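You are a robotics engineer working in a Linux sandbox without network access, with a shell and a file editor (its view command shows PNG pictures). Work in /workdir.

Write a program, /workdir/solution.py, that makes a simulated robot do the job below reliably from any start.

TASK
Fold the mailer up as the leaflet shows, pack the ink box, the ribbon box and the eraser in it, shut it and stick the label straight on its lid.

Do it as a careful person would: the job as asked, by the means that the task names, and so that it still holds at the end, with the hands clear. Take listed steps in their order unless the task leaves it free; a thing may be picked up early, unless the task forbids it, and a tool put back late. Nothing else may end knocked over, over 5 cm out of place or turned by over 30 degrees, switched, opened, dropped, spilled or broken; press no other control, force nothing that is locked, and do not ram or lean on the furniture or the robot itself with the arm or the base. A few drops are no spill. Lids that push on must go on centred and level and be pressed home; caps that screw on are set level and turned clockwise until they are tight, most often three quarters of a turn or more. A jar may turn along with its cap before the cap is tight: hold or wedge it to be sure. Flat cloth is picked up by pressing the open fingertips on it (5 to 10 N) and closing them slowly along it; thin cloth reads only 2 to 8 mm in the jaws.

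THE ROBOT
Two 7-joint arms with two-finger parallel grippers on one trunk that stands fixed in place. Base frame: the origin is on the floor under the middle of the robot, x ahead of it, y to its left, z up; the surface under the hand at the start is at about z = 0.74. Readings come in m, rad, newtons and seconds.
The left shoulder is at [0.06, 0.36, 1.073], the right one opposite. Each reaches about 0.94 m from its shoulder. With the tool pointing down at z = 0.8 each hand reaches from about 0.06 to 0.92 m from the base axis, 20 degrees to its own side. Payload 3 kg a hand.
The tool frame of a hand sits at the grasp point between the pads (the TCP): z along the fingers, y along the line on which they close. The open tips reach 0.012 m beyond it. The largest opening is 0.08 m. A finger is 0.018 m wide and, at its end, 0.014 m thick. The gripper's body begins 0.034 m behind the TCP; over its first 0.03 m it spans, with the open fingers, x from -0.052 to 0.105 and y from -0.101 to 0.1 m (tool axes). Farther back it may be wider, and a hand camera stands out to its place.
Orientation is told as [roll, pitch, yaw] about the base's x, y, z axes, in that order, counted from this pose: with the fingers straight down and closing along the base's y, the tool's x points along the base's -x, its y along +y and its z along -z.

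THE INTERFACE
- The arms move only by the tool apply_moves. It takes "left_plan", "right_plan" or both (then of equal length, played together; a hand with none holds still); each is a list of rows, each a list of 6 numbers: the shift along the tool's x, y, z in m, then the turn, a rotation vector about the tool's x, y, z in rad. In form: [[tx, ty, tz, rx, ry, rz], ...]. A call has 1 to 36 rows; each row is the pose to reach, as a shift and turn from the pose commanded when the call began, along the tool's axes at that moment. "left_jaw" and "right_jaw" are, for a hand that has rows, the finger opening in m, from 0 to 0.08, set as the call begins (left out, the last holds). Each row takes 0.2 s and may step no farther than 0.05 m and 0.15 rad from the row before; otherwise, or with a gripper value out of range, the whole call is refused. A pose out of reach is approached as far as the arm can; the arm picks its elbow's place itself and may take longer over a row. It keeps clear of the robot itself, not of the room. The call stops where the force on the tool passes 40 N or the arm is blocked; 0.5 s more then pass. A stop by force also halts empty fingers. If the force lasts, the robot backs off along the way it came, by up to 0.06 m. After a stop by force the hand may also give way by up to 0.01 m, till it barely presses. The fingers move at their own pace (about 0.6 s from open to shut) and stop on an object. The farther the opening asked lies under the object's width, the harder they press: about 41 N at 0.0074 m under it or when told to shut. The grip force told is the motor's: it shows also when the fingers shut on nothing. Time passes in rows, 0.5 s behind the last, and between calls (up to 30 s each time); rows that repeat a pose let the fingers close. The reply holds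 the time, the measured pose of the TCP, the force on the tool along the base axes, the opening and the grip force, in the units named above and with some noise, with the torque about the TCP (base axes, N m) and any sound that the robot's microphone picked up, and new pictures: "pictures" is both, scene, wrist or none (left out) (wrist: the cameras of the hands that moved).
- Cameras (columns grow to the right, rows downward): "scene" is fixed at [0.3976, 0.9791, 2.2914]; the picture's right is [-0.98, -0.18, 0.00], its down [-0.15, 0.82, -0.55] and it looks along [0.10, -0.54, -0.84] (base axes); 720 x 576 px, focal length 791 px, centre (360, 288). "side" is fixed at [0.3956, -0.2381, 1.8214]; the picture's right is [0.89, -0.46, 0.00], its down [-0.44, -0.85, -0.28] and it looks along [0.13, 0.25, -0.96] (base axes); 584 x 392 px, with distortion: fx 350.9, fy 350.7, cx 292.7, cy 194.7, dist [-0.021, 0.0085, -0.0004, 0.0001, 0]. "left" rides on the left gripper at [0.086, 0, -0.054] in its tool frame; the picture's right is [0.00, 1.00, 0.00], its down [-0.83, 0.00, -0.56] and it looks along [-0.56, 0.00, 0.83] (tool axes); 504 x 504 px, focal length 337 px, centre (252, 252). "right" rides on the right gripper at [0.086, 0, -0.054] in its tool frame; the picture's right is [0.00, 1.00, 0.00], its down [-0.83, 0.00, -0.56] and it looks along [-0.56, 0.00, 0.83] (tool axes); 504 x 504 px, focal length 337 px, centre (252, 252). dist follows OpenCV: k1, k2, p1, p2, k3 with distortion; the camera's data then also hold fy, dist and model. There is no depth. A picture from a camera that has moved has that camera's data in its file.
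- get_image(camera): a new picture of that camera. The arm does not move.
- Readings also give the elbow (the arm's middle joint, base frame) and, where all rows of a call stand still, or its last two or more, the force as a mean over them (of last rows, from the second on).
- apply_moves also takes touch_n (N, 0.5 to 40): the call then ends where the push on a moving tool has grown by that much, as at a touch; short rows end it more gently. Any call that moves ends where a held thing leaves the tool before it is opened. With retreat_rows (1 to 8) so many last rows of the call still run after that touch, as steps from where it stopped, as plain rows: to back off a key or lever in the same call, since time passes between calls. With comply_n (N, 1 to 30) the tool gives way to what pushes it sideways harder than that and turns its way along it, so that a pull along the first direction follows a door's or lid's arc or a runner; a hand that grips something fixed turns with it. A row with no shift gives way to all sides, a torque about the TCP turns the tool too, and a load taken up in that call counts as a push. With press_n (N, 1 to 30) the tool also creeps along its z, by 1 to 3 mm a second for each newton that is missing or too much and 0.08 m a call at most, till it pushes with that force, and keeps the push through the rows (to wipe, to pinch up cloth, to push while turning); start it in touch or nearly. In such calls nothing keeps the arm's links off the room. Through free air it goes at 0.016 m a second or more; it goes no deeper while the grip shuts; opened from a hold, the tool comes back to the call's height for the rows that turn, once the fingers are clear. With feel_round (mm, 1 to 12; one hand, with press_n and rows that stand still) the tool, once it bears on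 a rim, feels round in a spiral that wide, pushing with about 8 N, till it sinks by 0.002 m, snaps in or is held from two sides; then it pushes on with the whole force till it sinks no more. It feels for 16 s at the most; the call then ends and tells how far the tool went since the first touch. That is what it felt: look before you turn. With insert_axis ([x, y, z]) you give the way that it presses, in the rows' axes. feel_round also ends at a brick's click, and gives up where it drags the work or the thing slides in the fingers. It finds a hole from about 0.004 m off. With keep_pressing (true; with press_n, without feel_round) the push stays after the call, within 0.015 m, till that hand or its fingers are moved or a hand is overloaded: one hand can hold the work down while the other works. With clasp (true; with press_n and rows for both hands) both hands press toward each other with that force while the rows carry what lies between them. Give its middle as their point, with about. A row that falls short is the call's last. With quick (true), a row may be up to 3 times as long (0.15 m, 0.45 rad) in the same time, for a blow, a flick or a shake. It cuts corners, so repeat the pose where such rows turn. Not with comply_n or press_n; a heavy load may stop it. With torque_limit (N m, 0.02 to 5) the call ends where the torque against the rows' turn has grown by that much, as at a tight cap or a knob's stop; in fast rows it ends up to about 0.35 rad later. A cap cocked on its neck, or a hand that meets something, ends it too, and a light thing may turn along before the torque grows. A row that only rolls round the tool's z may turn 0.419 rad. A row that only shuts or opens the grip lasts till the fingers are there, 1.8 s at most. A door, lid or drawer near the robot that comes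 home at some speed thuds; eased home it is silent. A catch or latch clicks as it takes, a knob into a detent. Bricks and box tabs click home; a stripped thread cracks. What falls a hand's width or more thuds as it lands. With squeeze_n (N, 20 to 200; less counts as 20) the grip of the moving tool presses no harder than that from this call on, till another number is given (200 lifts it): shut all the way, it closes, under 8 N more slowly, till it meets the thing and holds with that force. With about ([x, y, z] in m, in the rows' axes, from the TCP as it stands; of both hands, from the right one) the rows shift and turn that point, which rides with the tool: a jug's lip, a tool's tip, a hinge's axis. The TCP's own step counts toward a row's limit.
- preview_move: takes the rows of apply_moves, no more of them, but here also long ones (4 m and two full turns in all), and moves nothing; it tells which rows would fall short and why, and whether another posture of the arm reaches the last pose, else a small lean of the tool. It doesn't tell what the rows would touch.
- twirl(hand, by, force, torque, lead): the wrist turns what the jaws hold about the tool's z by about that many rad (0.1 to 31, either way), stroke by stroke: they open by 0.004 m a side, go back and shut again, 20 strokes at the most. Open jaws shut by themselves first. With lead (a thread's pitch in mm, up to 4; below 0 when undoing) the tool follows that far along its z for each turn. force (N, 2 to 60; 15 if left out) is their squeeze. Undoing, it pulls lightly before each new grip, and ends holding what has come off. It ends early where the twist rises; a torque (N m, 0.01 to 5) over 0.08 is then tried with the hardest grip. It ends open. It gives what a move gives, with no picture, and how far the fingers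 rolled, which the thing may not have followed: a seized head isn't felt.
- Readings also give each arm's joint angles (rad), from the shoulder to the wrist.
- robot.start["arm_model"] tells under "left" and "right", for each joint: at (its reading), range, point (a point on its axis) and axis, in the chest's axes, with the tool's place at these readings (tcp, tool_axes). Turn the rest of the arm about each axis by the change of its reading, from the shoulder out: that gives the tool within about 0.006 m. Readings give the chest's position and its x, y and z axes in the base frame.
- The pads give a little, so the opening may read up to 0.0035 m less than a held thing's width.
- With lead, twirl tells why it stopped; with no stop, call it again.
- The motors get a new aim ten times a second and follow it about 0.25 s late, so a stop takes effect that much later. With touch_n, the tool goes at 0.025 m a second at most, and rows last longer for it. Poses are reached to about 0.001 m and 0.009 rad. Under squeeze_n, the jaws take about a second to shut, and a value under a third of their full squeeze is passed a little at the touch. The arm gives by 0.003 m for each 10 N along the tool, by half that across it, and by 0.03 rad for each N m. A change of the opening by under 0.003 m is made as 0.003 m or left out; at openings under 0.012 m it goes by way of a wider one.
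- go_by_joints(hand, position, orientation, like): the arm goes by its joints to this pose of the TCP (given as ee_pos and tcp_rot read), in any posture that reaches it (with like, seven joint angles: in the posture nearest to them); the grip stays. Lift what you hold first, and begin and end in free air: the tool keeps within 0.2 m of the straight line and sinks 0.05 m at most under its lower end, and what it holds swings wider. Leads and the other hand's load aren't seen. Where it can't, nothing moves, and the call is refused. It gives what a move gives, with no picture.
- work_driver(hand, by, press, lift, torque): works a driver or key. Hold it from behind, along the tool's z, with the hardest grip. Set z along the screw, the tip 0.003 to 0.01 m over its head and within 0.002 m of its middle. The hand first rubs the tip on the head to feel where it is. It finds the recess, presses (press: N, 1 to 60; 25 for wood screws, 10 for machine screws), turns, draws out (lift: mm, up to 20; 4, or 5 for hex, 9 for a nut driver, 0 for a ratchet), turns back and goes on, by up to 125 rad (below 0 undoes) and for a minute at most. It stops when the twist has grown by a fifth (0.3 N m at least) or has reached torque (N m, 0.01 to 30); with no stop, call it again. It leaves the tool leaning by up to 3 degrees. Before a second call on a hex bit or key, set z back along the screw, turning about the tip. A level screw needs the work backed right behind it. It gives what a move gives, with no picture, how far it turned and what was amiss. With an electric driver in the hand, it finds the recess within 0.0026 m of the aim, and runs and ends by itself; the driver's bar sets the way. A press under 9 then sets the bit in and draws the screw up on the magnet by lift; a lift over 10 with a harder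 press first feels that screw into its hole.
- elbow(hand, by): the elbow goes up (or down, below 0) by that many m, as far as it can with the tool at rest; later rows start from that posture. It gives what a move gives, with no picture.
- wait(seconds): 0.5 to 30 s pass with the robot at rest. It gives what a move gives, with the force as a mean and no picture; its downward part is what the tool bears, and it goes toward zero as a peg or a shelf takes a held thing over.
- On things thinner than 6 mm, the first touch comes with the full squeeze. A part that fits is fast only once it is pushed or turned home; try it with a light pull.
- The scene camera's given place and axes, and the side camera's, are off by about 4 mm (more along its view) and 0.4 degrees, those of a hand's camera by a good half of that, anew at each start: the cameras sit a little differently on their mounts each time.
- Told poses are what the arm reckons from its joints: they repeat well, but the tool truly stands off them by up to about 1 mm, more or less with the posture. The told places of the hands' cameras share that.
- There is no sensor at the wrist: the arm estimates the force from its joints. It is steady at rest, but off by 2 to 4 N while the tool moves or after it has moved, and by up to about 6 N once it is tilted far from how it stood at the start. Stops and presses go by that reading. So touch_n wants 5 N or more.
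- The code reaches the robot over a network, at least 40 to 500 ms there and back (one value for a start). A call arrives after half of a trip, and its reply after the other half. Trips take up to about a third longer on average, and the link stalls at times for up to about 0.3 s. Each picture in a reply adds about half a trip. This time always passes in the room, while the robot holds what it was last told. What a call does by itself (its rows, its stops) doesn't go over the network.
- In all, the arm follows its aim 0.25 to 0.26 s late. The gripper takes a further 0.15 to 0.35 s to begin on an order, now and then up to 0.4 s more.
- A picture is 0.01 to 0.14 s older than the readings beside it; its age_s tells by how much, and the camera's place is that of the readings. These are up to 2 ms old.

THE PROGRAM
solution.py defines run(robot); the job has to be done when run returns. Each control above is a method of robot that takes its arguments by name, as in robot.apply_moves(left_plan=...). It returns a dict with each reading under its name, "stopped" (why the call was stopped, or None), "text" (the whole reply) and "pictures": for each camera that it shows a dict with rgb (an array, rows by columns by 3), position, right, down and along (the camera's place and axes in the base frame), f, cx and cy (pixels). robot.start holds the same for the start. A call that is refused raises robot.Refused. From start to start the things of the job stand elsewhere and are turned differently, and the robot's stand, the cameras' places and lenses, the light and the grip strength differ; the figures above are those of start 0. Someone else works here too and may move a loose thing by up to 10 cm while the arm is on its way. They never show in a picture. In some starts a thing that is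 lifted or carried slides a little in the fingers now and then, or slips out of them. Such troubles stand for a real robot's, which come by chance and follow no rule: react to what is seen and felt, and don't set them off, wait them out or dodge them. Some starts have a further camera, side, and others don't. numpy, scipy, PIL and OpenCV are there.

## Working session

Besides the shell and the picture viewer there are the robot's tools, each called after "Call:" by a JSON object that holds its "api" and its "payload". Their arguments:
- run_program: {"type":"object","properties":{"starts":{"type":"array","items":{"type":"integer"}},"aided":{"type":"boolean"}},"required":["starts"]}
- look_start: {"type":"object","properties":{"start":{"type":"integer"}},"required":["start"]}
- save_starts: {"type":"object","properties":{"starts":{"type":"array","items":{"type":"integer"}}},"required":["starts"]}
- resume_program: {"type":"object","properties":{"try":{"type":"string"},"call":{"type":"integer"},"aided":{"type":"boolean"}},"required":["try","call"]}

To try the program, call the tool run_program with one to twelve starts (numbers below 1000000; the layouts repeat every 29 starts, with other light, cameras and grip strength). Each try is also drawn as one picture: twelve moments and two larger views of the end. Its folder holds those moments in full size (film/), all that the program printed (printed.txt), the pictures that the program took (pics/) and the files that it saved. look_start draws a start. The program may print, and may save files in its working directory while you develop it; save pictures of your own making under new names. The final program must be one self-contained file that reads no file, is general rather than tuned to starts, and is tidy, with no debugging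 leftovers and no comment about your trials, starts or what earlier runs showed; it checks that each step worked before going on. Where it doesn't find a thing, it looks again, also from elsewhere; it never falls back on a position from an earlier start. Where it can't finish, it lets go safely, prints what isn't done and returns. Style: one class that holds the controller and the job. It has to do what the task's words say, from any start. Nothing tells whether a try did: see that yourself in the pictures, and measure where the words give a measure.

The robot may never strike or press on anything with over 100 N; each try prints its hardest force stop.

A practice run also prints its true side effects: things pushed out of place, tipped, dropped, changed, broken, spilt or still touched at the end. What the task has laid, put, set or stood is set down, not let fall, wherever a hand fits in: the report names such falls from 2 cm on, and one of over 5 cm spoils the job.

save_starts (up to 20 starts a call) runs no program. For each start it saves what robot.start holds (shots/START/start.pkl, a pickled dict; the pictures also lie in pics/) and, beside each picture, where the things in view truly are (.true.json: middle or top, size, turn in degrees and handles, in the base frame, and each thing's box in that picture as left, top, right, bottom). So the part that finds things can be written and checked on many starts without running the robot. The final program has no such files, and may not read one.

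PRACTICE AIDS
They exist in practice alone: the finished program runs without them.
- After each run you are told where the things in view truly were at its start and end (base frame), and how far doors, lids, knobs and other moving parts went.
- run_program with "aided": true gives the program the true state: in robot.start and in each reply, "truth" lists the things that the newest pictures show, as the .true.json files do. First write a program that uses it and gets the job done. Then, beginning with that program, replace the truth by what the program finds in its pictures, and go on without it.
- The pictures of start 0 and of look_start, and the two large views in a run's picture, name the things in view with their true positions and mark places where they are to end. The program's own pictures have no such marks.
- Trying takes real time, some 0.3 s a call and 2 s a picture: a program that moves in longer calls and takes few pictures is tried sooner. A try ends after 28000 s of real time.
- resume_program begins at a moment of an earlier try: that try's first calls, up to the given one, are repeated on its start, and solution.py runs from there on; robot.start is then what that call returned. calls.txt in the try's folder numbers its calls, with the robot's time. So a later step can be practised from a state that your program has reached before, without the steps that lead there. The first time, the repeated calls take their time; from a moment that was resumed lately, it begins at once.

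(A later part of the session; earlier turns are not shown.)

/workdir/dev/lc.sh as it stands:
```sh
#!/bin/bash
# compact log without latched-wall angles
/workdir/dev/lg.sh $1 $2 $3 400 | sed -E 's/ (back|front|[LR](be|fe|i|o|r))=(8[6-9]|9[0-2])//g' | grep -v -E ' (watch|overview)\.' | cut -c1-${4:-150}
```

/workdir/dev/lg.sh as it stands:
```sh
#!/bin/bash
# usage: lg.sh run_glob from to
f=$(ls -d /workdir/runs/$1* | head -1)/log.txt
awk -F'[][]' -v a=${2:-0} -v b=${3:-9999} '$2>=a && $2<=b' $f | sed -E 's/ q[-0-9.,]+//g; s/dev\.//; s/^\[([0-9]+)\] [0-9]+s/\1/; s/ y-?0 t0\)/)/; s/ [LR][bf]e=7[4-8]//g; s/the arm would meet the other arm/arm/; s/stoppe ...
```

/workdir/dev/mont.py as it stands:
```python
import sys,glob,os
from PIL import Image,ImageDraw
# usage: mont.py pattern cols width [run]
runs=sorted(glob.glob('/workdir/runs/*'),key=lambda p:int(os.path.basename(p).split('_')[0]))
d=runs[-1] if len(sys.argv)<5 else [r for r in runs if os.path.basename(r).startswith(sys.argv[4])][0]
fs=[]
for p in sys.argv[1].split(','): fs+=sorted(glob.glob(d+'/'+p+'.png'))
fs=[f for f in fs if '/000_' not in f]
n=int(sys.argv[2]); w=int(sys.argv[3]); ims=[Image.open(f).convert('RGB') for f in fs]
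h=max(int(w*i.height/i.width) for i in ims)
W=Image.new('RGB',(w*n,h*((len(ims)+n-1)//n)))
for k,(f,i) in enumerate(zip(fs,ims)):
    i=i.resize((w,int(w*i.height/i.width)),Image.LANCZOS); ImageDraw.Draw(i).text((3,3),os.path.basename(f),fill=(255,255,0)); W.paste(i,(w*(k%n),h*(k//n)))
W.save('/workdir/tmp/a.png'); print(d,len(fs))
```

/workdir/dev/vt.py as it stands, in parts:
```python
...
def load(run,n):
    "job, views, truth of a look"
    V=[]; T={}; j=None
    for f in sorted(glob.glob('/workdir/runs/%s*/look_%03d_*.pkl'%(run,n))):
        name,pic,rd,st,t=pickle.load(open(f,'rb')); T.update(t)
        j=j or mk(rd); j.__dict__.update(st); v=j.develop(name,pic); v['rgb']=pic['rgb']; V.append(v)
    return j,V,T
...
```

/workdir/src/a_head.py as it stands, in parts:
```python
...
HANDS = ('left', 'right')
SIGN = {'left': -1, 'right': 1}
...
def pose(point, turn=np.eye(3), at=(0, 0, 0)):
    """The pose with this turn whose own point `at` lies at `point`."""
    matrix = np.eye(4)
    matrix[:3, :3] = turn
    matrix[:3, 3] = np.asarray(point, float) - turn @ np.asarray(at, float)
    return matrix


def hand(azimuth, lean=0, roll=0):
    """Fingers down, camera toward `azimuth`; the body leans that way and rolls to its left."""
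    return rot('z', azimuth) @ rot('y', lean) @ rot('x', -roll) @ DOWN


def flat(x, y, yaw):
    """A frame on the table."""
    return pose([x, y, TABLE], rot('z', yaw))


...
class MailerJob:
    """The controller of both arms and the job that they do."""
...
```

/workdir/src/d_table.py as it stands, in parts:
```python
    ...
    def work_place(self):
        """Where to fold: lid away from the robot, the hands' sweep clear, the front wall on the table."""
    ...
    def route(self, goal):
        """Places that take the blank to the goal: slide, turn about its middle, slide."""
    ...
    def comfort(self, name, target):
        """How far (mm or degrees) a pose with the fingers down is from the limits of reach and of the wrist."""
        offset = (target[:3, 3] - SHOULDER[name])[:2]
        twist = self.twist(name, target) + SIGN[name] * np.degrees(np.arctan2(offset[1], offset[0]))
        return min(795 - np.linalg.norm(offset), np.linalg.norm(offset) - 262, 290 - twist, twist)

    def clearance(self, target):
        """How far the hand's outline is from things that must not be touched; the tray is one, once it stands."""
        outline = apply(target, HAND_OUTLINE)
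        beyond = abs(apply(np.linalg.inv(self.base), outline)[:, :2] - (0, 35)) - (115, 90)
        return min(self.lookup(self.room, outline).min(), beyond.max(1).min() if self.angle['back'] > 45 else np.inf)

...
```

```bash
cd /workdir
grep -v "label spot" runs/104_start12/marks.txt | tail -12 | sed -E 's/ (back|front|[LR](be|fe|i|o|r))=(8[6-9]|9[0-2])//g' | cut -c1-130; dev/lc.sh 104_start12 395 466 135 | grep -v "withdraw\|straighten" | sed -E 's/ (lid|tuck|Lw|Rw)=-?[0-9]+//g'
```

```text
[288] 610s ok  M(0,-1,2 y-0 t0) Lbe=79 Lfe=75 lid=14 Rbe=78 Rfe=75 tuck=1
[340] 736s click True  M(0,3,1 y-0 t0) lid=-28
[346] 746s inspect 0.86 lid=-31 tuck=2 |  M(0,-2,1 y-0 t0) Lbe=79 Lfe=75 lid=-28 tuck=-2
[346] 746s ok  M(0,-2,1 y-0 t0) Lbe=79 Lfe=75 lid=-28 tuck=-2
[390] 845s click True  M(0,1,1 y-0 t0)
[396] 857s inspect 0.80 lid=-27 tuck=-2 Lo=93 |  M(0,-3,1 y-0 t0) lid=-27 tuck=-1
[396] 857s ok  M(0,-3,1 y-0 t0) lid=-27 tuck=-1
[424] 907s ink box at [-257.   -2.] -110  M(1,-1,1 y-0 t0) lid=-27 tuck=-1
[441] 938s ink box at [-149.    2.] 88  M(1,-1,1 y-0 t0) lid=-27 tuck=-1
[454] 960s ink box at [-159.    2.] 88  M(1,-1,1 y0 t0) lid=-27 tuck=-1
[466] 981s ink box at [-160.    2.] 88  M(1,-1,1 y0 t0) lid=-27 tuck=-1
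[466] 981s work()  M(1,-1,1 y0 t0) lid=-27 tuck=-1
399 pick.travel L(-324.6,-37.3,210.3) F(-1,-0,-0) o80.1 M(0,-3,1)
400 pick.travel L(-325.1,-37.6,92.9) F(0,1,-1) o80.1 M(0,-3,1)
401 pick.look L(-325.1,-37.6,93.0) F(1,1,-1) o80.1 M(0,-3,1)
402 pick.settle L(-323.5,-35.3,31.6) F(0,1,-1) o66.0 M(0,-3,1)
403 pack.pick L(-325.0,-35.5,7.1) F(-0,0,0) o66.0 M(0,-3,1)
404 pack.pick L(-325.0,-35.5,7.2) F(-0,0,0) o43.2 M(0,-3,1)
405 pack.carry L(-250.2,0.2,32.9) F(0,0,-0) o7.7 M(0,-3,1) MOVED ink box [ 30. -67.   0.] 0 STOP row 9 (left hand): the
406 pack.carry L(-250.0,0.3,33.0) F(1,-1,1) o0.0 M(0,-3,1)
407 pack.carry L(-28.0,3.0,86.6) F(1,0,0) o0.0 M(0,-3,1)
408 recover.let_go L(-28.2,3.0,86.6) F(1,1,1) o20.1 M(0,-3,1)
409 recover.let_go L(-27.7,2.7,156.9) F(-1,-1,0) o20.1 M(0,-3,1)
411 packed.travel L(-0.0,-7.1,210.6) F(0,0,0) o79.6 M(0,-3,1)
412 packed.travel L(-0.0,-7.0,210.5) F(0,0,0) o79.6 M(0,-3,1)
413 packed.look L(-0.0,-7.0,210.6) F(0,0,0) o79.6 M(0,-3,1)
427 pick.travel L(-258.1,-1.6,208.6) F(1,-0,-1) o79.6 M(1,-1,1)
428 pick.travel L(-257.1,-1.9,90.7) F(0,1,-1) o79.6 M(1,-1,1)
429 pick.look L(-257.1,-1.9,90.9) F(1,1,-0) o79.6 M(1,-1,1)
430 pick.settle L(-258.5,-2.3,32.1) F(-2,0,-1) o65.5 M(1,-1,1)
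431 pack.pick L(-258.1,-2.0,6.8) F(0,-0,-1) o65.5 M(1,-1,1)
432 pack.pick L(-258.0,-2.1,6.8) F(1,0,-1) o43.2 M(1,-1,1)
433 pack.carry L(-250.2,-0.1,33.0) F(-0,-0,-0) o43.2 M(1,-1,1) MOVED ink box [ 3. -9. 26.] 19
434 pack.carry L(-116.6,1.6,83.6) F(1,1,-1) o33.2 M(1,-1,1) MOVED ink box [   1. -100.  -26.] -2 STOP row 7 (left hand)
435 pack.carry L(-27.9,2.9,86.7) F(-0,0,1) o0.0 M(1,-1,1)
436 recover.let_go L(-27.9,2.9,86.7) F(-1,0,0) o20.1 M(1,-1,1)
437 recover.let_go L(-27.8,2.5,156.9) F(1,1,-0) o20.1 M(1,-1,1)
439 packed.travel L(0.4,-7.6,210.2) F(-1,0,-2) o80.1 M(1,-1,1)
440 packed.travel L(0.3,-7.4,210.2) F(-1,0,-1) o80.1 M(1,-1,1)
441 packed.look L(0.3,-7.4,210.2) F(-1,0,-1) o80.1 M(1,-1,1)
443 pick.travel L(-149.1,2.6,209.5) F(1,1,-0) o80.1 M(1,-1,1)
445 pick.travel L(-148.7,1.7,92.3) F(0,-0,-1) o80.1 M(1,-1,1)
446 pick.look L(-148.7,1.7,92.4) F(1,-1,-1) o80.1 M(1,-1,1)
447 pick.settle L(-149.8,1.5,31.3) F(0,0,-1) o66.0 M(1,-1,1)
448 pack.pick L(-149.2,1.0,13.7) F(-1,-1,0) o66.0 M(4,-0,1) STOP row 5 (left hand): the force on the tool changed by as
449 recover.let_go L(-149.2,1.0,13.7) F(-1,-1,-1) o80.1 M(11,-0,1 y1 t0)
450 recover.let_go L(-149.5,1.2,83.7) F(-0,0,-1) o80.1 M(11,-0,1 y1 t0)
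452 packed.travel L(0.1,-6.3,209.0) F(-1,0,-0) o80.1 M(11,-0,1 y1 t0)
453 packed.travel L(0.1,-6.3,209.0) F(-1,0,-0) o80.1 M(11,-0,1 y1 t0)
454 packed.look L(-0.0,-6.3,209.0) F(-1,0,-0) o80.1 M(11,-0,1 y1 t0)
456 pick.travel L(-158.8,2.2,210.0) F(1,-1,-2) o80.1 M(1,-1,1)
457 pick.travel L(-159.6,1.6,91.8) F(-0,0,0) o80.1 M(1,-1,1)
458 pick.look L(-159.6,1.7,91.9) F(-0,-0,-0) o80.1 M(1,-1,1)
459 pick.settle L(-160.8,0.8,32.1) F(-0,0,-1) o66.0 M(1,-1,1)
460 pack.pick L(-160.9,2.1,13.7) F(-0,1,1) o66.0 M(1,-1,2) STOP row 6 (left hand): the force on the tool changed by as 
461 recover.let_go L(-160.7,2.0,14.2) F(-1,1,1) o80.1 M(1,-1,1)
462 recover.let_go L(-160.5,1.5,84.1) F(0,0,-1) o80.1 M(1,-1,1)
464 packed.travel L(2.0,-7.0,209.6) F(-1,0,-1) o80.1 M(1,-1,1)
465 packed.travel L(1.6,-6.8,209.4) F(-1,1,-1) o80.1 M(1,-1,1)
466 packed.look L(1.6,-6.8,209.4) F(-1,1,-1) o80.1 M(1,-1,1)
```

```bash
cd /workdir; grep -l "left the tool" runs/*/log.txt >/dev/null; for r in runs/099_* runs/104_*; do echo $r $(grep -E "(pack|park|carry|label).*STOP row" $r/log.txt | grep -v "force on the tool" | sed -E 's/\] [0-9]+s//; s/ [LR]\(.*STOP row/ row/; s/\(.*//' | tr '\n' ';'); done; grep -v "label spot" runs/104_start4/marks.txt | tail -18 | sed -E 's/ (back|front|[LR](be|fe|i|o|r))=(8[6-9]|9[0-2])//g' | cut -c1-150; grep -h "STOP" runs/104_start12/log.txt | sed -E 's/.*STOP/STOP/' | head -3
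```

```text
runs/099_start0
runs/099_start12
runs/099_start2
runs/099_start25
runs/099_start4
runs/099_start8
runs/104_start1
runs/104_start12
runs/104_start15
runs/104_start22
runs/104_start3
runs/104_start4
runs/104_start5
runs/104_start8
[449] 978s ok  M(1,-5,1 y-0 t0) Li=76 lid=-28 tuck=-1
[470] 1020s ink box at [-151.    5.] 91  M(57,-0,1 y1 t0) Lfe=85 Li=76 Lo=41 lid=-27 tuck=-1
[487] 1050s ink box at [-61.   3.] 87  M(71,1,1 y0 t0) Lbe=78 Lfe=75 Li=75 Lo=1 lid=-27 tuck=-1
[487] 1050s ok  M(71,1,1 y0 t0) Lbe=78 Lfe=75 Li=75 Lo=1 lid=-27 tuck=-1
[504] 1085s ribbon box at [23.  3.] -88  M(50,0,1 y-0 t0) Lbe=78 Lfe=75 Li=75 Lo=3 lid=-27 tuck=-1
[504] 1085s ok  M(50,0,1 y-0 t0) Lbe=78 Lfe=75 Li=75 Lo=3 lid=-27 tuck=-1
[523] 1130s eraser at [-36.   8.] -90  M(25,-1,1 y-1 t0) Lbe=78 Lfe=75 Li=75 lid=-27 tuck=-1
[523] 1130s ok  M(25,-1,1 y-1 t0) Lbe=78 Lfe=75 Li=75 lid=-27 tuck=-1
[528] 1140s inspect 0.70 lid=-26 tuck=-1 |  M(-0,-1,1 y-1 t0) Li=75 lid=-27 tuck=-1
[569] 1224s inspect 0.77 lid=-8 Lw=103 Rw=97 tuck=56 |  M(0,-2,1 y-0 t0) Lbe=78 Li=75 Lw=104 lid=-11 Rw=90 tuck=56
[569] 1224s ok  M(0,-2,1 y-0 t0) Lbe=78 Li=75 Lw=104 lid=-11 Rw=90 tuck=56
[578] 1240s inspect 0.58 lid=-6 |  M(-0,-5,1 y0 t0) Lbe=78 Li=75 Lw=104 lid=-11 Rw=90 tuck=56
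[581] 1243s inspect 0.27 lid=-1 |  M(-1,-13,1 y5 t0) Lbe=78 Li=75 Lw=104 lid=-11 Rw=90 tuck=56
[584] 1247s inspect 0.51 lid=-4 |  M(0,-9,1 y1 t0) Lbe=78 Li=75 Lw=104 lid=-11 Rw=90 tuck=56
[593] 1263s inspect 0.48 lid=-5 |  M(0,-7,1 y1 t0) Lbe=78 Li=75 Lw=104 lid=-11 Rw=90 tuck=56
[596] 1267s inspect 0.41 lid=-3 |  M(0,-10,1 y1 t0) Lbe=78 Li=75 Lw=104 lid=-11 Rw=90 tuck=56
[599] 1271s inspect 0.30 lid=-1 |  M(-0,-14,1 y3 t0) Lbe=78 Li=75 Lw=104 lid=-11 Rw=90 tuck=56
[599] 1271s work()  M(-0,-14,1 y3 t0) Lbe=78 Li=75 Lw=104 lid=-11 Rw=90 tuck=56
STOP stopped in row 6 (right hand): the held thing left the tool; the commanded pose is now the measured one
STOP stopped in row 5 (left hand): the held thing left the tool; the commanded pose is now the measured one
STOP stopped in row 9 (left hand): the held thing left the tool; the commanded pose is now the measured one
```

```bash
cd /workdir; for r in runs/099_* runs/104_*; do echo $r $(grep -E "(pack|park|carry|label).*held thing" $r/log.txt | sed -E 's/\] [0-9]+s//; s/ [LR]\(.*STOP stopped in/ /; s/\(.*//' | tr '\n' ';'); done; grep -n "click" runs/104_start*/marks.txt | sed -E 's/.*start//; s/ M\(.*//' | tr '\n' ' '; echo; dev/lg.sh 104_start4 415 449 175 | grep -v "watch\|straighten\|travel" | sed -E 's/ (lid|tuck|Lw|Rw|R[a-z]+)=-?[0-9]+//g'
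```

```text
runs/099_start0
runs/099_start12 [20 make_room.park row 4 ;
runs/099_start2
runs/099_start25
runs/099_start4
runs/099_start8
runs/104_start1
runs/104_start12 [405 pack.carry row 9 ;[434 pack.carry row 7 ;
runs/104_start15
runs/104_start22
runs/104_start3
runs/104_start4
runs/104_start5
runs/104_start8
1/marks.txt:15:[274] 592s click True  1/marks.txt:18:[327] 704s click True  12/marks.txt:18:[340] 736s click True  12/marks.txt:21:[390] 845s click True  22/marks.txt:16:[310] 686s click True  22/marks.txt:19:[360] 796s click True  3/marks.txt:17:[324] 729s click True  3/marks.txt:20:[375] 846s click True  4/marks.txt:19:[400] 868s click True  8/marks.txt:18:[358] 776s click True  8/marks.txt:21:[407] 885s click True  
415 fold_side.fold_inner L(-233.8,-21.5,30.1) F(-1,-0,-1) o3.7 M(-1,0,2) back=88 front=90
416 fold_inner.bite L(-212.0,-21.3,3.4) F(-0,-1,5) o3.7 M(-1,0,2) front=90
417 fold_inner.bite L(-229.9,-21.3,1.5) F(-1,-1,-0) o3.7 M(-1,0,2) back=88 front=90
418 fold_inner.bite L(-229.9,-21.4,1.5) F(-1,-1,-0) o3.7 M(-1,0,2) back=88 front=90
419 feel.nudge L(-227.4,-21.1,1.4) F(-6,-1,-0) o2.5 M(-1,0,2) back=88 front=90
420 feel.nudge L(-227.0,-21.1,1.4) F(-7,-0,-0) o2.2 M(-1,0,2) back=88 front=90
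421 fold_side.fold_inner L(-221.0,-21.4,32.7) F(-0,-1,1) o3.7 M(0,1,2) back=88 front=90 Li=15
422 fold_side.fold_inner L(-232.9,-21.2,3.0) F(-1,-1,0) o3.7 M(-1,1,2) back=88 front=90 Li=15
423 fold_side.fold_inner L(-188.6,-21.3,42.8) F(-3,0,2) o3.4 M(-1,1,2) front=90 Li=62 Lr=12
424 fold_side.fold_inner L(-121.7,0.6,14.4) F(-5,-2,3) o3.1 M(0,2,2 y-1 t0) front=90 Lbe=80 Lfe=81 Li=154 Lr=15
425 fold_side.fold_inner L(-182.2,0.5,79.7) F(-2,-1,1) o3.7 M(0,2,2 y-1 t0) front=90 Li=82 Lo=1 Lr=2
426 fold_side.raise_outer L(-160.2,-14.7,21.2) F(-1,-1,2) o39.7 M(0,2,2 y-1 t0) front=90 Li=82 Lo=1 Lr=2
427 fold_side.raise_outer L(-157.0,-14.6,21.5) F(0,-2,1) o2.8 M(0,2,2 y-1 t0) front=90 Li=86 Lo=1 Lr=3
428 fold_side.raise_outer L(-104.3,-14.7,82.3) F(-3,-1,0) o2.8 M(-1,3,2 y-1 t0) front=89 Lbe=88 Lfe=88 Li=29 Lo=76
429 fold_side.raise_outer L(-103.1,-13.9,80.0) F(-1,-0,1) o19.8 M(-1,2,2 y-1 t0) front=89 Lbe=84 Lfe=86 Li=74 Lo=51 Lr=2
430 fold_side.raise_outer L(-117.1,-14.7,45.8) F(1,-0,1) o79.7 M(-1,2,2 y-1 t0) front=89 Lbe=81 Lfe=83 Li=76 Lo=35 Lr=2
431 fold_side.raise_outer L(-62.8,-14.4,72.9) F(-2,0,-1) o80.0 M(-1,2,2 y-1 t0) front=90 Lbe=90 Lfe=90 Li=76 Lo=90 Lr=2
432 fold_side.raise_outer L(-78.1,-14.4,62.5) F(-9,2,0) o62.0 M(0,2,2 y-1 t0) front=90 Lbe=88 Lfe=88 Li=101 Lo=76 Lr=-14
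433 fold_side.raise_outer L(-73.5,-14.8,35.7) F(-8,-7,26) o52.1 M(2,2,1 y-1 t0) front=90 Lbe=115 Lfe=88 Li=120 Lo=77 Lr=-2
434 fold_side.palm L(-73.8,-14.8,35.0) F(-3,-2,4) o51.8 M(2,2,2 y-1 t0) front=90 Lbe=111 Lfe=88 Li=120 Lo=76 Lr=-2 STOP row 9 (left hand):  at 45 N (t
435 fold_side.palm R(66.5,-49.5,22.9) F(6,0,16) o2.8 M(1,3,1 y-1 t0) front=90 Lbe=110 Lfe=88 Li=121 Lo=76 Lr=-2
436 fold_side.palm L(-73.7,-14.5,34.6) F(-2,-1,1) o51.5 M(1,3,2 y-1 t0) front=90 Lbe=108 Lfe=88 Li=120 Lo=77 STOP row 12 (left hand):  at 43 N (the re
437 recover.let_go L(-73.8,-14.8,34.4) F(-1,-1,0) o72.5 M(1,2,2 y-1 t0) front=90 Lbe=88 Lfe=87 Li=94 Lo=58 Lr=1
438 recover.let_go L(-74.3,-14.2,103.7) F(1,0,1) o72.5 M(0,3,5 y-1 t2) front=90 Lfe=86 Li=77 Lo=53
439 recover.let_go R(66.8,-49.1,22.7) F(2,-0,0) o22.9 M(2,3,1 y-1 t0) front=90 Lfe=86 Li=77
440 recover.let_go R(66.8,-49.4,92.5) F(3,1,-1) o22.9 M(3,3,1 y-1 t0) Lbe=86 Lfe=86 Li=78 Lo=48
```

```bash
cd /workdir; S='s/ (back|front|lid|tuck|[LR](be|fe|i|o|r|w))=-?[0-9]+//g; s/hand out of reach, approached as far as the arm can//; s/\(1 is at the shoulder\)//'; echo 5; tail -5 runs/104_start5/log.txt | sed -E "$S" | cut -c1-260; echo 22; grep -B2 "out of reach" runs/104_start22/log.txt | sed -E "$S" | cut -c1-260 | head -12; echo 8;  grep -B1 "out of reach" runs/104_start8/log.txt | sed -E "$S" | cut -c1-260; echo others;  grep "out of reach" runs/104_start{1,3,4,12,15}/log.txt | sed -E "$S" | cut -c1-260; python3 dev/mont.py 'film/11*' 1 700 104_start15
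```

```text
5
[78] 149s withdraw.travel L(-232.2,109.0,299.6) F(-3,0,0) o79.7 q0.2,0.1,1.0 M(-1,-3,2 y1 t0) 
[79] 150s withdraw.travel L(-232.1,108.0,299.4) F(-2,-1,0) o79.7 q0.2,0.1,1.0 M(-1,-3,2 y1 t0) 
[80] 155s approach.travel R(49.6,14.8,205.8) F(-1,1,1) o79.6 q-0.9,0.3,0.8 M(-1,-3,2 y1 t0) 
[81] 156s travel.straighten R(49.3,16.3,207.3) F(-1,1,1) o79.6 q-0.9,0.3,0.8 M(-1,-3,2 y1 t0) 
[82] 158s approach.travel R(-58.6,15.5,208.6) F(1,0,0) o79.6 q-0.8,0.5,1.0 M(-1,-3,2 y1 t0)  | right : row 4 (row 4: the arm would meet the other arm; short by 0.007 m and 0.0 rad)
22
[409] 895s pick.travel R(323.6,-163.6,210.5) F(1,1,-1) o79.6 q-0.9,-0.9,1.2 M(1,-1,1 y0 t0)
[410] 896s travel.straighten R(323.6,-163.0,209.3) F(-1,2,-1) o79.6 q-0.9,-0.9,1.2 M(1,-1,1 y0 t0)
[411] 896s pick.travel R(323.2,-163.9,190.9) F(-0,2,-2) o79.6 q-1.1,-1.1,1.4 M(1,-1,1 y0 t0) | right : row 2 (row 2: the arm would meet the robot's body; short by 0.01 m and 0.0 rad)
--
[431] 936s pick.travel R(325.7,-159.3,209.9) F(-1,-0,0) o79.6 q-0.8,-0.8,1.2 M(1,-0,1 y0 t0)
[432] 937s travel.straighten R(325.4,-158.5,210.1) F(-1,0,1) o79.6 q-0.9,-0.8,1.2 M(1,-0,1 y0 t0)
[433] 938s pick.travel R(326.1,-159.2,186.0) F(0,-0,-2) o79.6 q-1.1,-1.1,1.3 M(1,-0,1 y0 t0) | right : row 2 (row 2: the arm would meet the robot's body; short by 0.006 m and 0.0 rad)
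--
[453] 977s pick.travel R(324.7,-159.2,210.2) F(1,-0,-0) o79.6 q-0.9,-0.8,1.2 M(1,0,1 y0 t0)
[454] 978s travel.straighten R(325.2,-158.9,210.3) F(1,0,-2) o79.6 q-0.9,-0.8,1.2 M(1,0,1 y0 t0)
[455] 979s pick.travel R(326.5,-158.0,187.6) F(0,-0,-2) o79.6 q-1.1,-1.1,1.3 M(1,0,1 y0 t0) | right : row 2 (row 2: the arm would meet the robot's body; short by 0.007 m and 0.0 rad)
--
8
[227] 484s raise_walls.crease_front L(-30.4,-43.1,41.3) F(-3,-1,1) o0.0 q1.9,1.9,0.8 M(0,1,1 y1 t0)
[228] 486s raise_walls.crease_front L(-30.3,-33.0,35.3) F(-2,-1,2) o0.0 q1.9,2.0,1.0 M(0,1,1 y1 t0) | left : row 4 (row 4: the arm would meet the other arm; short by 0.004 m and 0.0 rad)
[229] 488s recover.let_go L(-30.6,-32.9,35.0) F(-2,-1,2) o19.8 q1.9,2.0,1.0 M(0,1,1 y1 t0)
[230] 489s recover.let_go L(-30.5,-33.7,35.6) F(-1,-0,2) o19.8 q1.9,2.0,1.0 M(0,1,1 y1 t0) | left : row 1 (row 1: the arm would meet the robot's body; short by 0.016 m and 0.0 rad)
others
/workdir/runs/104_start15 1
```

View /workdir/tmp/a.png

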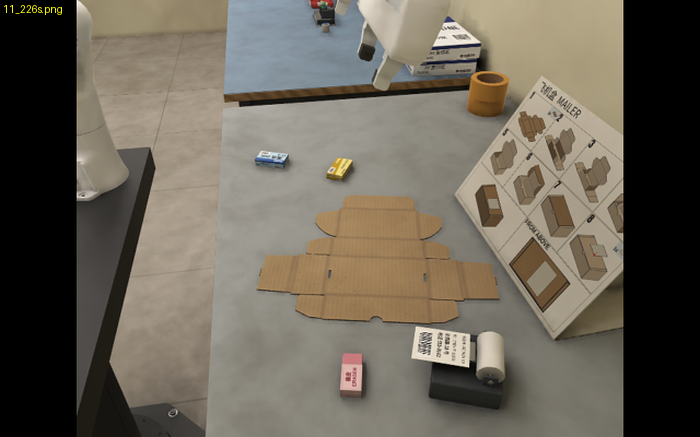

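```bash
cd /workdir; ls runs/104_start15/state_* | tail -2; cat > dev/pl.py <<'E'
import sys,pickle,glob,numpy as np
src=''.join(open(f).read() for f in sorted(glob.glob('/workdir/src/*.py'))); exec(src)
def job(run,n=None):
    f=sorted(glob.glob('/workdir/runs/%s/state_%s.pkl'%(run,n or '*')),key=lambda x:int(x.split('_')[-1][:-4]))[-1]
    j=MailerJob.__new__(MailerJob); j.__dict__.update(pickle.load(open(f,'rb'))); j.mark=lambda *a:None; return j
E
python3 - <<'E'
import sys; sys.path.insert(0,'dev')
from pl import *
j=job('104_start15'); g=j.work_place(); r=j.route(g); print(g,j.edge,r[[0,1,5,11,12,13,-13,-1]].round().tolist(),len(r))
F=flat(*r[0])
for name in HANDS:
  for c in((1,1),(1,-1),(-1,1),(-1,-1)):
    o=f'{name} {c}'
    for az in(0,90,180,270):
        half=(14,9,0) if az%180 else(9,14,0)
        T=F@pose(np.array([*c,0])*(np.array([137,53.5,0])+half)+(0,0,1.9),hand(az))
        o+=' | %4.0f %4.0f'%(j.clearance(T),j.comfort(name,T))
    print(o,'side %.0f'%(-SIGN[name]*(T[1,3]-F[1,3])),T[:2,3].round())
E
```

```text
runs/104_start15/state_86.pkl
runs/104_start15/state_96.pkl
[480.  20. -90.] 340.0 [[633.0, -80.0, -13.0], [623.0, -75.0, -13.0], [584.0, -57.0, -13.0], [525.0, -29.0, -13.0], [515.0, -24.0, -13.0], [511.0, -23.0, -18.0], [501.0, -18.0, -32.0], [480.0, 20.0, -90.0]] 29
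left (1, 1) |  -30  -41 |  -30  -48 |   30  -41 |  -30  -48 side 27 [794. -53.]
left (1, -1) |  -20  -88 |   10  -91 |  -20  -88 |  -18  -91 side -95 [ 766. -175.]
left (-1, 1) |  242   24 |  234  115 |  242   86 |  234   -5 side 95 [500.  15.]
left (-1, -1) |  148   36 |  156  126 |  194   74 |  156  -16 side -27 [ 472. -107.]
right (1, 1) |  -30    0 |  -30  -16 |   30    0 |  -30   -1 side -27 [794. -53.]
right (1, -1) |  -20   28 |   10   -8 |  -20   72 |  -18   65 side 95 [ 766. -175.]
right (-1, 1) |  242   53 |  234  -34 |  242   57 |  234  144 side -95 [500.  15.]
right (-1, -1) |  148   44 |  156  -25 |  194   66 |  156  135 side 27 [ 472. -107.]
```

```bash
cd /workdir; S='s/ (back|front|lid|tuck|[LR](be|fe|i|o|r|w))=-?[0-9]+//g; s/ M\(.*//; s/ F\([-0-9,]*\) o[0-9.]*//; s/\] [0-9]+s//'; sed -n '/^\[213\]/,/^\[240\]/p' runs/104_start8/log.txt | grep " L(" | sed -E "$S" | cut -c1-100; grep -m1 -v '^\[' runs/104_start8/log.txt | cut -c1-500; python3 - <<'E'
import re,glob,collections
# postures that stayed scrambled after straighten
for f in sorted(glob.glob('/workdir/runs/104_*/log.txt')):
    L=open(f).read().split('\n'); n=b=0
    for l in L:
        m=re.search(r'travel.straighten ([LR]).* q([-\d.]+),([-\d.]+),([-\d.]+)',l)
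        if m: n+=1; b+=abs(float(m.group(2))-0.2)>0.3
    print(f.split('/')[-2],n,b,end='; ')
E
```

```text
[214 watch.travel L(-144.1,40.2,245.9) q0.1,0.0,0.8
[215 watch.travel L(-144.0,40.4,245.8) q0.1,0.0,0.8
[218 watch.look L(-143.9,40.0,246.1) q0.1,0.0,0.8 R(144.4,40.4,246.4) F(-1,-1,1) o79.8 q0.3,-0.0,0.9
[219 approach.travel L(-135.7,-85.7,190.6) q1.1,1.1,0.6
[220 travel.straighten L(-136.3,-85.3,189.8) q1.1,1.1,0.5
[221 approach.travel L(-29.3,-108.9,100.1) q1.8,1.3,0.2
[227 raise_walls.crease_front L(-30.4,-43.1,41.3) q1.9,1.9,0.8
[228 raise_walls.crease_front L(-30.3,-33.0,35.3) q1.9,2.0,1.0
[229 recover.let_go L(-30.6,-32.9,35.0) q1.9,2.0,1.0
[230 recover.let_go L(-30.5,-33.7,35.6) q1.9,2.0,1.0
[233 watch.travel L(-144.2,40.9,246.2) q1.3,1.0,1.3
[234 travel.straighten L(-144.2,40.5,246.4) q0.9,0.3,0.9
[235 watch.travel L(-145.0,39.9,246.5) q0.9,0.3,0.9
[238 watch.look L(-144.6,39.7,246.1) q0.9,0.3,0.9 R(145.5,39.1,236.1) F(-1,0,1) o79.8 q0.2,-0.0,0.9
[239 approach.travel L(-124.9,-120.7,189.3) q1.1,1.1,0.5
[240 travel.straighten L(-125.2,-120.4,189.7) q-0.3,-0.7,0.3
clock: 23.1 / left_ee_pos: [0.6032, 0.1507, 1.1689] / left_tcp_rot: [-0.002, 0.353, 0.0] / left_wrist_force: [-0.3, -0.9, 1.4] / left_moment: [0.16, 0.06, -0.02] / left_opening: 0.08 / left_grasp_force: 0.1 / left_joint angles: [0.255, 0.312, 0.087, 1.36, 0.093, 1.801, 0.347] / left_elbow: [0.2281, 0.309, 1.3479] / r ... .182, -0.361, 0.129, 2.503, 0.054, 1.004, -0.091] / right_elbow: [0.0273, -0.343, 1.3967] / chest position: [-0.0001, 0.0001, 1.0729] / chest axes: [[1.0, 0.0, 0.0], [0.0, 1.0, 
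104_start1 38 10; 104_start12 22 4; 104_start15 3 0; 104_start22 32 13; 104_start3 19 3; 104_start4 31 11; 104_start5 5 1; 104_start8 32 8; 
```

```bash
cd /workdir; cat > dev/post.py <<'E'
import re,glob,collections,sys
T=collections.defaultdict(dict); runs=[]
for f in sorted(sum((glob.glob('/workdir/runs/%s_*/log.txt'%p) for p in sys.argv[1:]),[])):
    r=f.split('/')[-2]; runs.append(r)
    for l in open(f):
        m=re.match(r'\[\d+\] \d+s (\S+)',l)
        if not m or 'travel' in l or 'look' in l: continue
        st=[w for w in m.group(1).split('.') if w not in('nudge','feel','hold_down','lift','settle','let_go','recover')]
        if not st: continue
        for h,a,b,c in re.findall(r' ([LR])\(\S+ F\S+ o\S+ q([-\d.]+),([-\d.]+),([-\d.]+)',l):
            k=st[-1]+' '+h; o=T[k].get(r,(0,9)); T[k][r]=(max(o[0],float(a),key=abs),min(o[1],float(c)))
print(' '*18,' '.join('%8s'%r.replace('start','') for r in runs))
for k,v in T.items():
    if any(abs(a)>1.25 or c<0.2 for a,c in v.values()): print('%-18s'%k[-18:],' '.join('%4.1f/%3.1f'%v[r] if r in v else ' '*8 for r in runs))
E
python3 dev/post.py 099 104 | cut -c1-150
```

```text
                      099_0   099_12    099_2   099_25    099_4    099_8    104_1   104_12   104_15   104_22    104_3    104_4    104_5    104_8
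swing R            -0.2/0.7  0.2/0.6  1.4/0.1  0.8/0.4  1.2/-0.0  1.1/0.3                                                                        
pick L              0.3/0.2  0.0/0.1  0.1/0.1  0.2/0.1  0.2/-0.1  0.3/0.0  0.1/-0.0  0.1/0.1  0.2/0.1  2.1/0.1  0.2/0.1  0.2/-0.1  0.1/0.1  0.3/0.0
park L              0.3/0.6  0.0/0.2           0.3/0.1  0.2/0.1  0.4/0.0  0.0/0.1  0.1/0.1  0.2/0.1  2.1/0.3  0.2/0.2  0.3/-0.1  0.1/0.2  0.3/0.0
swing L             0.4/0.3  0.2/1.8  1.5/0.4  0.4/0.3  1.2/0.3  1.1/0.4                                                                        
slide_blank L       0.1/0.0  0.4/0.2  0.3/-0.1  0.2/0.1  0.5/0.1  0.4/0.0  0.1/0.1  0.5/0.1           0.1/-0.0  0.3/0.1  0.4/0.1  0.1/0.0  0.4/0.0
slide_blank R       0.2/0.4 -0.2/0.2  0.3/0.0  0.6/0.2  0.3/-0.1  0.2/0.1 -0.1/-0.1  0.3/0.2           0.2/0.3  0.2/0.3  0.3/-0.0  0.2/0.1  0.3/0.1
fold_front R       -0.5/-0.0          -0.9/-0.0 -0.8/-0.1  2.2/0.3 -0.5/0.1 -0.9/-0.1 -0.5/0.0          -0.7/-0.1 -0.4/0.2  2.1/0.4          -0.5/0.0
bite R              0.2/0.2           0.2/0.0  0.1/0.1  2.3/-0.0  0.3/0.2  0.1/0.0  0.3/0.2           0.2/0.1  0.1/0.3  2.2/-0.1           0.2/0.2
bite L              0.1/0.1           2.1/0.5  0.1/0.1  0.1/-0.1  0.1/0.1  0.1/-0.0  0.1/0.1           0.2/0.0  0.1/0.2 -0.2/-0.1           0.1/0.2
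fold_back R         0.3/0.1           0.1/0.1  0.3/0.1  0.1/0.1  0.3/0.1  0.1/0.1  0.3/0.1           0.4/0.0  0.3/0.3  0.1/0.1           0.3/0.1
crease_front L      1.4/0.8           2.0/0.6 -0.5/0.0  2.1/0.5  2.0/0.5  2.1/0.4  1.9/0.8           2.1/0.4  2.6/-0.2  2.1/0.4           1.9/0.2
crease_front R      0.3/0.1           0.1/0.1  0.3/0.1  0.1/0.1  0.3/0.1  0.1/0.1  0.2/0.1           0.3/0.1  0.3/0.3  0.1/0.1           0.2/0.1
fold_ears L        -0.7/0.2          -1.9/0.1 -0.7/0.1 -1.1/0.2 -0.7/0.1 -1.4/0.1  0.7/0.2          -0.8/0.1 -0.6/0.2 -1.1/0.2           0.5/0.2
fold_ears R        -0.6/0.1          -0.9/0.1  0.6/0.1 -1.1/0.2 -0.7/0.1 -0.9/0.1 -0.7/0.1          -0.7/0.1  0.6/0.2 -1.1/0.1          -0.7/0.1
hold_front L        0.3/0.1           0.3/0.0  0.3/0.1  0.3/-0.0  0.4/0.0                                                                        
fold_inner R        0.1/0.2           0.2/0.0  0.1/0.1  0.2/-0.0  0.2/0.2  0.1/0.0  0.1/0.2           0.2/0.1  0.0/0.3  0.3/-0.1           0.1/0.2
raise_outer R       0.6/0.3           1.0/0.0  0.6/0.3  0.5/0.2  0.7/0.2  1.1/0.0  0.6/0.2           0.8/0.2  0.8/0.3  0.5/0.2           0.8/0.2
palm R              0.4/0.2           0.7/-0.1  0.4/0.2  0.5/0.0  0.5/0.2  0.8/-0.0  0.4/0.2           0.6/0.2  0.5/0.3  0.5/0.0           0.5/0.2
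steady_back L       0.4/0.1           0.5/0.0  0.4/0.1  0.3/0.0  0.5/0.0  0.3/0.0  0.4/0.1           0.3/0.0  0.2/0.2  0.3/0.0           0.1/0.2
fold_side R         0.2/0.2           0.5/0.1 -0.1/0.2  0.3/0.0  0.3/0.2  0.3/0.1  0.3/0.2          -0.1/0.2  0.4/0.4 -0.2/0.3          -0.1/0.3
hold_front R        0.2/0.2           0.2/0.1  0.1/0.2  0.3/0.0  0.2/0.2                                                                        
fold_inner L        0.3/0.1           2.1/0.5  0.2/0.1  0.4/-0.1  0.1/0.1  0.9/-0.0  0.4/0.1           0.4/0.0  0.0/0.2  0.5/-0.1          -0.1/0.2
raise_outer L       0.8/0.3           2.0/0.1  0.5/0.3  0.5/0.2  0.4/0.4  1.0/0.1  0.8/0.3           0.8/0.2  0.3/0.5  0.6/0.2           0.2/0.5
palm L              0.0/0.3           0.0/0.1 -0.1/0.4 -0.1/0.2 -0.1/0.3 -0.1/0.2  0.0/0.3           0.0/0.3 -0.2/0.2  0.7/0.2          -0.2/0.4
fold_side L         0.0/0.4           0.0/0.1  0.0/0.4 -0.1/0.2 -0.1/0.3  0.0/0.2  0.0/0.3           0.0/0.3 -0.2/0.4                   -0.2/0.4
carry L             0.2/0.2           0.6/0.0 -0.3/0.2  0.3/0.1  0.4/0.2  0.3/0.0  0.0/0.2           0.3/0.2  0.4/0.3  0.2/0.1           0.3/0.3
pack L             -0.2/0.2           0.5/0.0 -0.3/0.2  0.3/0.1  0.4/0.1 -0.3/0.0                    0.3/0.1  0.4/0.2  0.3/0.2           0.3/0.2
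pick R              0.1/0.2           2.2/0.3  0.1/-0.0  0.2/-0.1  0.1/0.1  0.0/-0.0                             0.1/0.1 -0.1/-0.1           0.1/0.1
carry R             0.4/0.3           0.3/0.2  0.5/0.3  0.5/0.1 -0.2/0.3 -0.2/0.1                            -0.1/0.4  0.3/0.3          -0.2/0.3
fold_lid_flaps R    0.3/0.2           0.2/0.1  0.7/0.2  0.4/0.0  0.1/0.2  0.4/0.1                             0.3/0.4  0.2/0.1           0.3/0.3
shut L              0.4/0.1           0.7/-0.1  0.4/0.1  0.3/0.0  0.3/0.0  0.4/0.0                             0.3/0.1                    0.4/0.1
shut R              0.4/0.4           0.9/-0.2  0.8/0.3 -0.2/0.7  1.0/0.0 -0.2/0.6                             0.6/0.3                    0.5/0.3
reach R            -0.3/0.4                   -1.8/-0.6  2.1/-0.3  0.9/-0.6                                                                        
peel_label R       -0.3/0.4                    1.4/-0.4  0.8/0.2  0.9/-0.6  0.5/0.4                             0.6/0.6                   -0.2/0.1
label_held R       -0.1/0.5                   -0.4/-0.5  2.2/-0.3 -0.7/-0.5  1.1/0.6                             0.1/0.5                    0.1/0.6
lay_label R         0.0/0.5                   -0.7/-0.4                    1.0/0.9                             0.0/0.5                    0.1/0.6
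park R                                2.3/0.6  0.2/0.1  0.3/0.4  0.2/0.1                                               0.4/0.4           0.3/0.1
pinch_front L                                                             0.3/-0.0  0.3/0.1           0.3/0.0  0.1/0.2  0.3/-0.0           0.1/0.2
pinch_front R                                                             0.3/0.1  0.2/0.2           0.1/0.2  0.3/0.4  0.3/0.0           0.2/0.3
```

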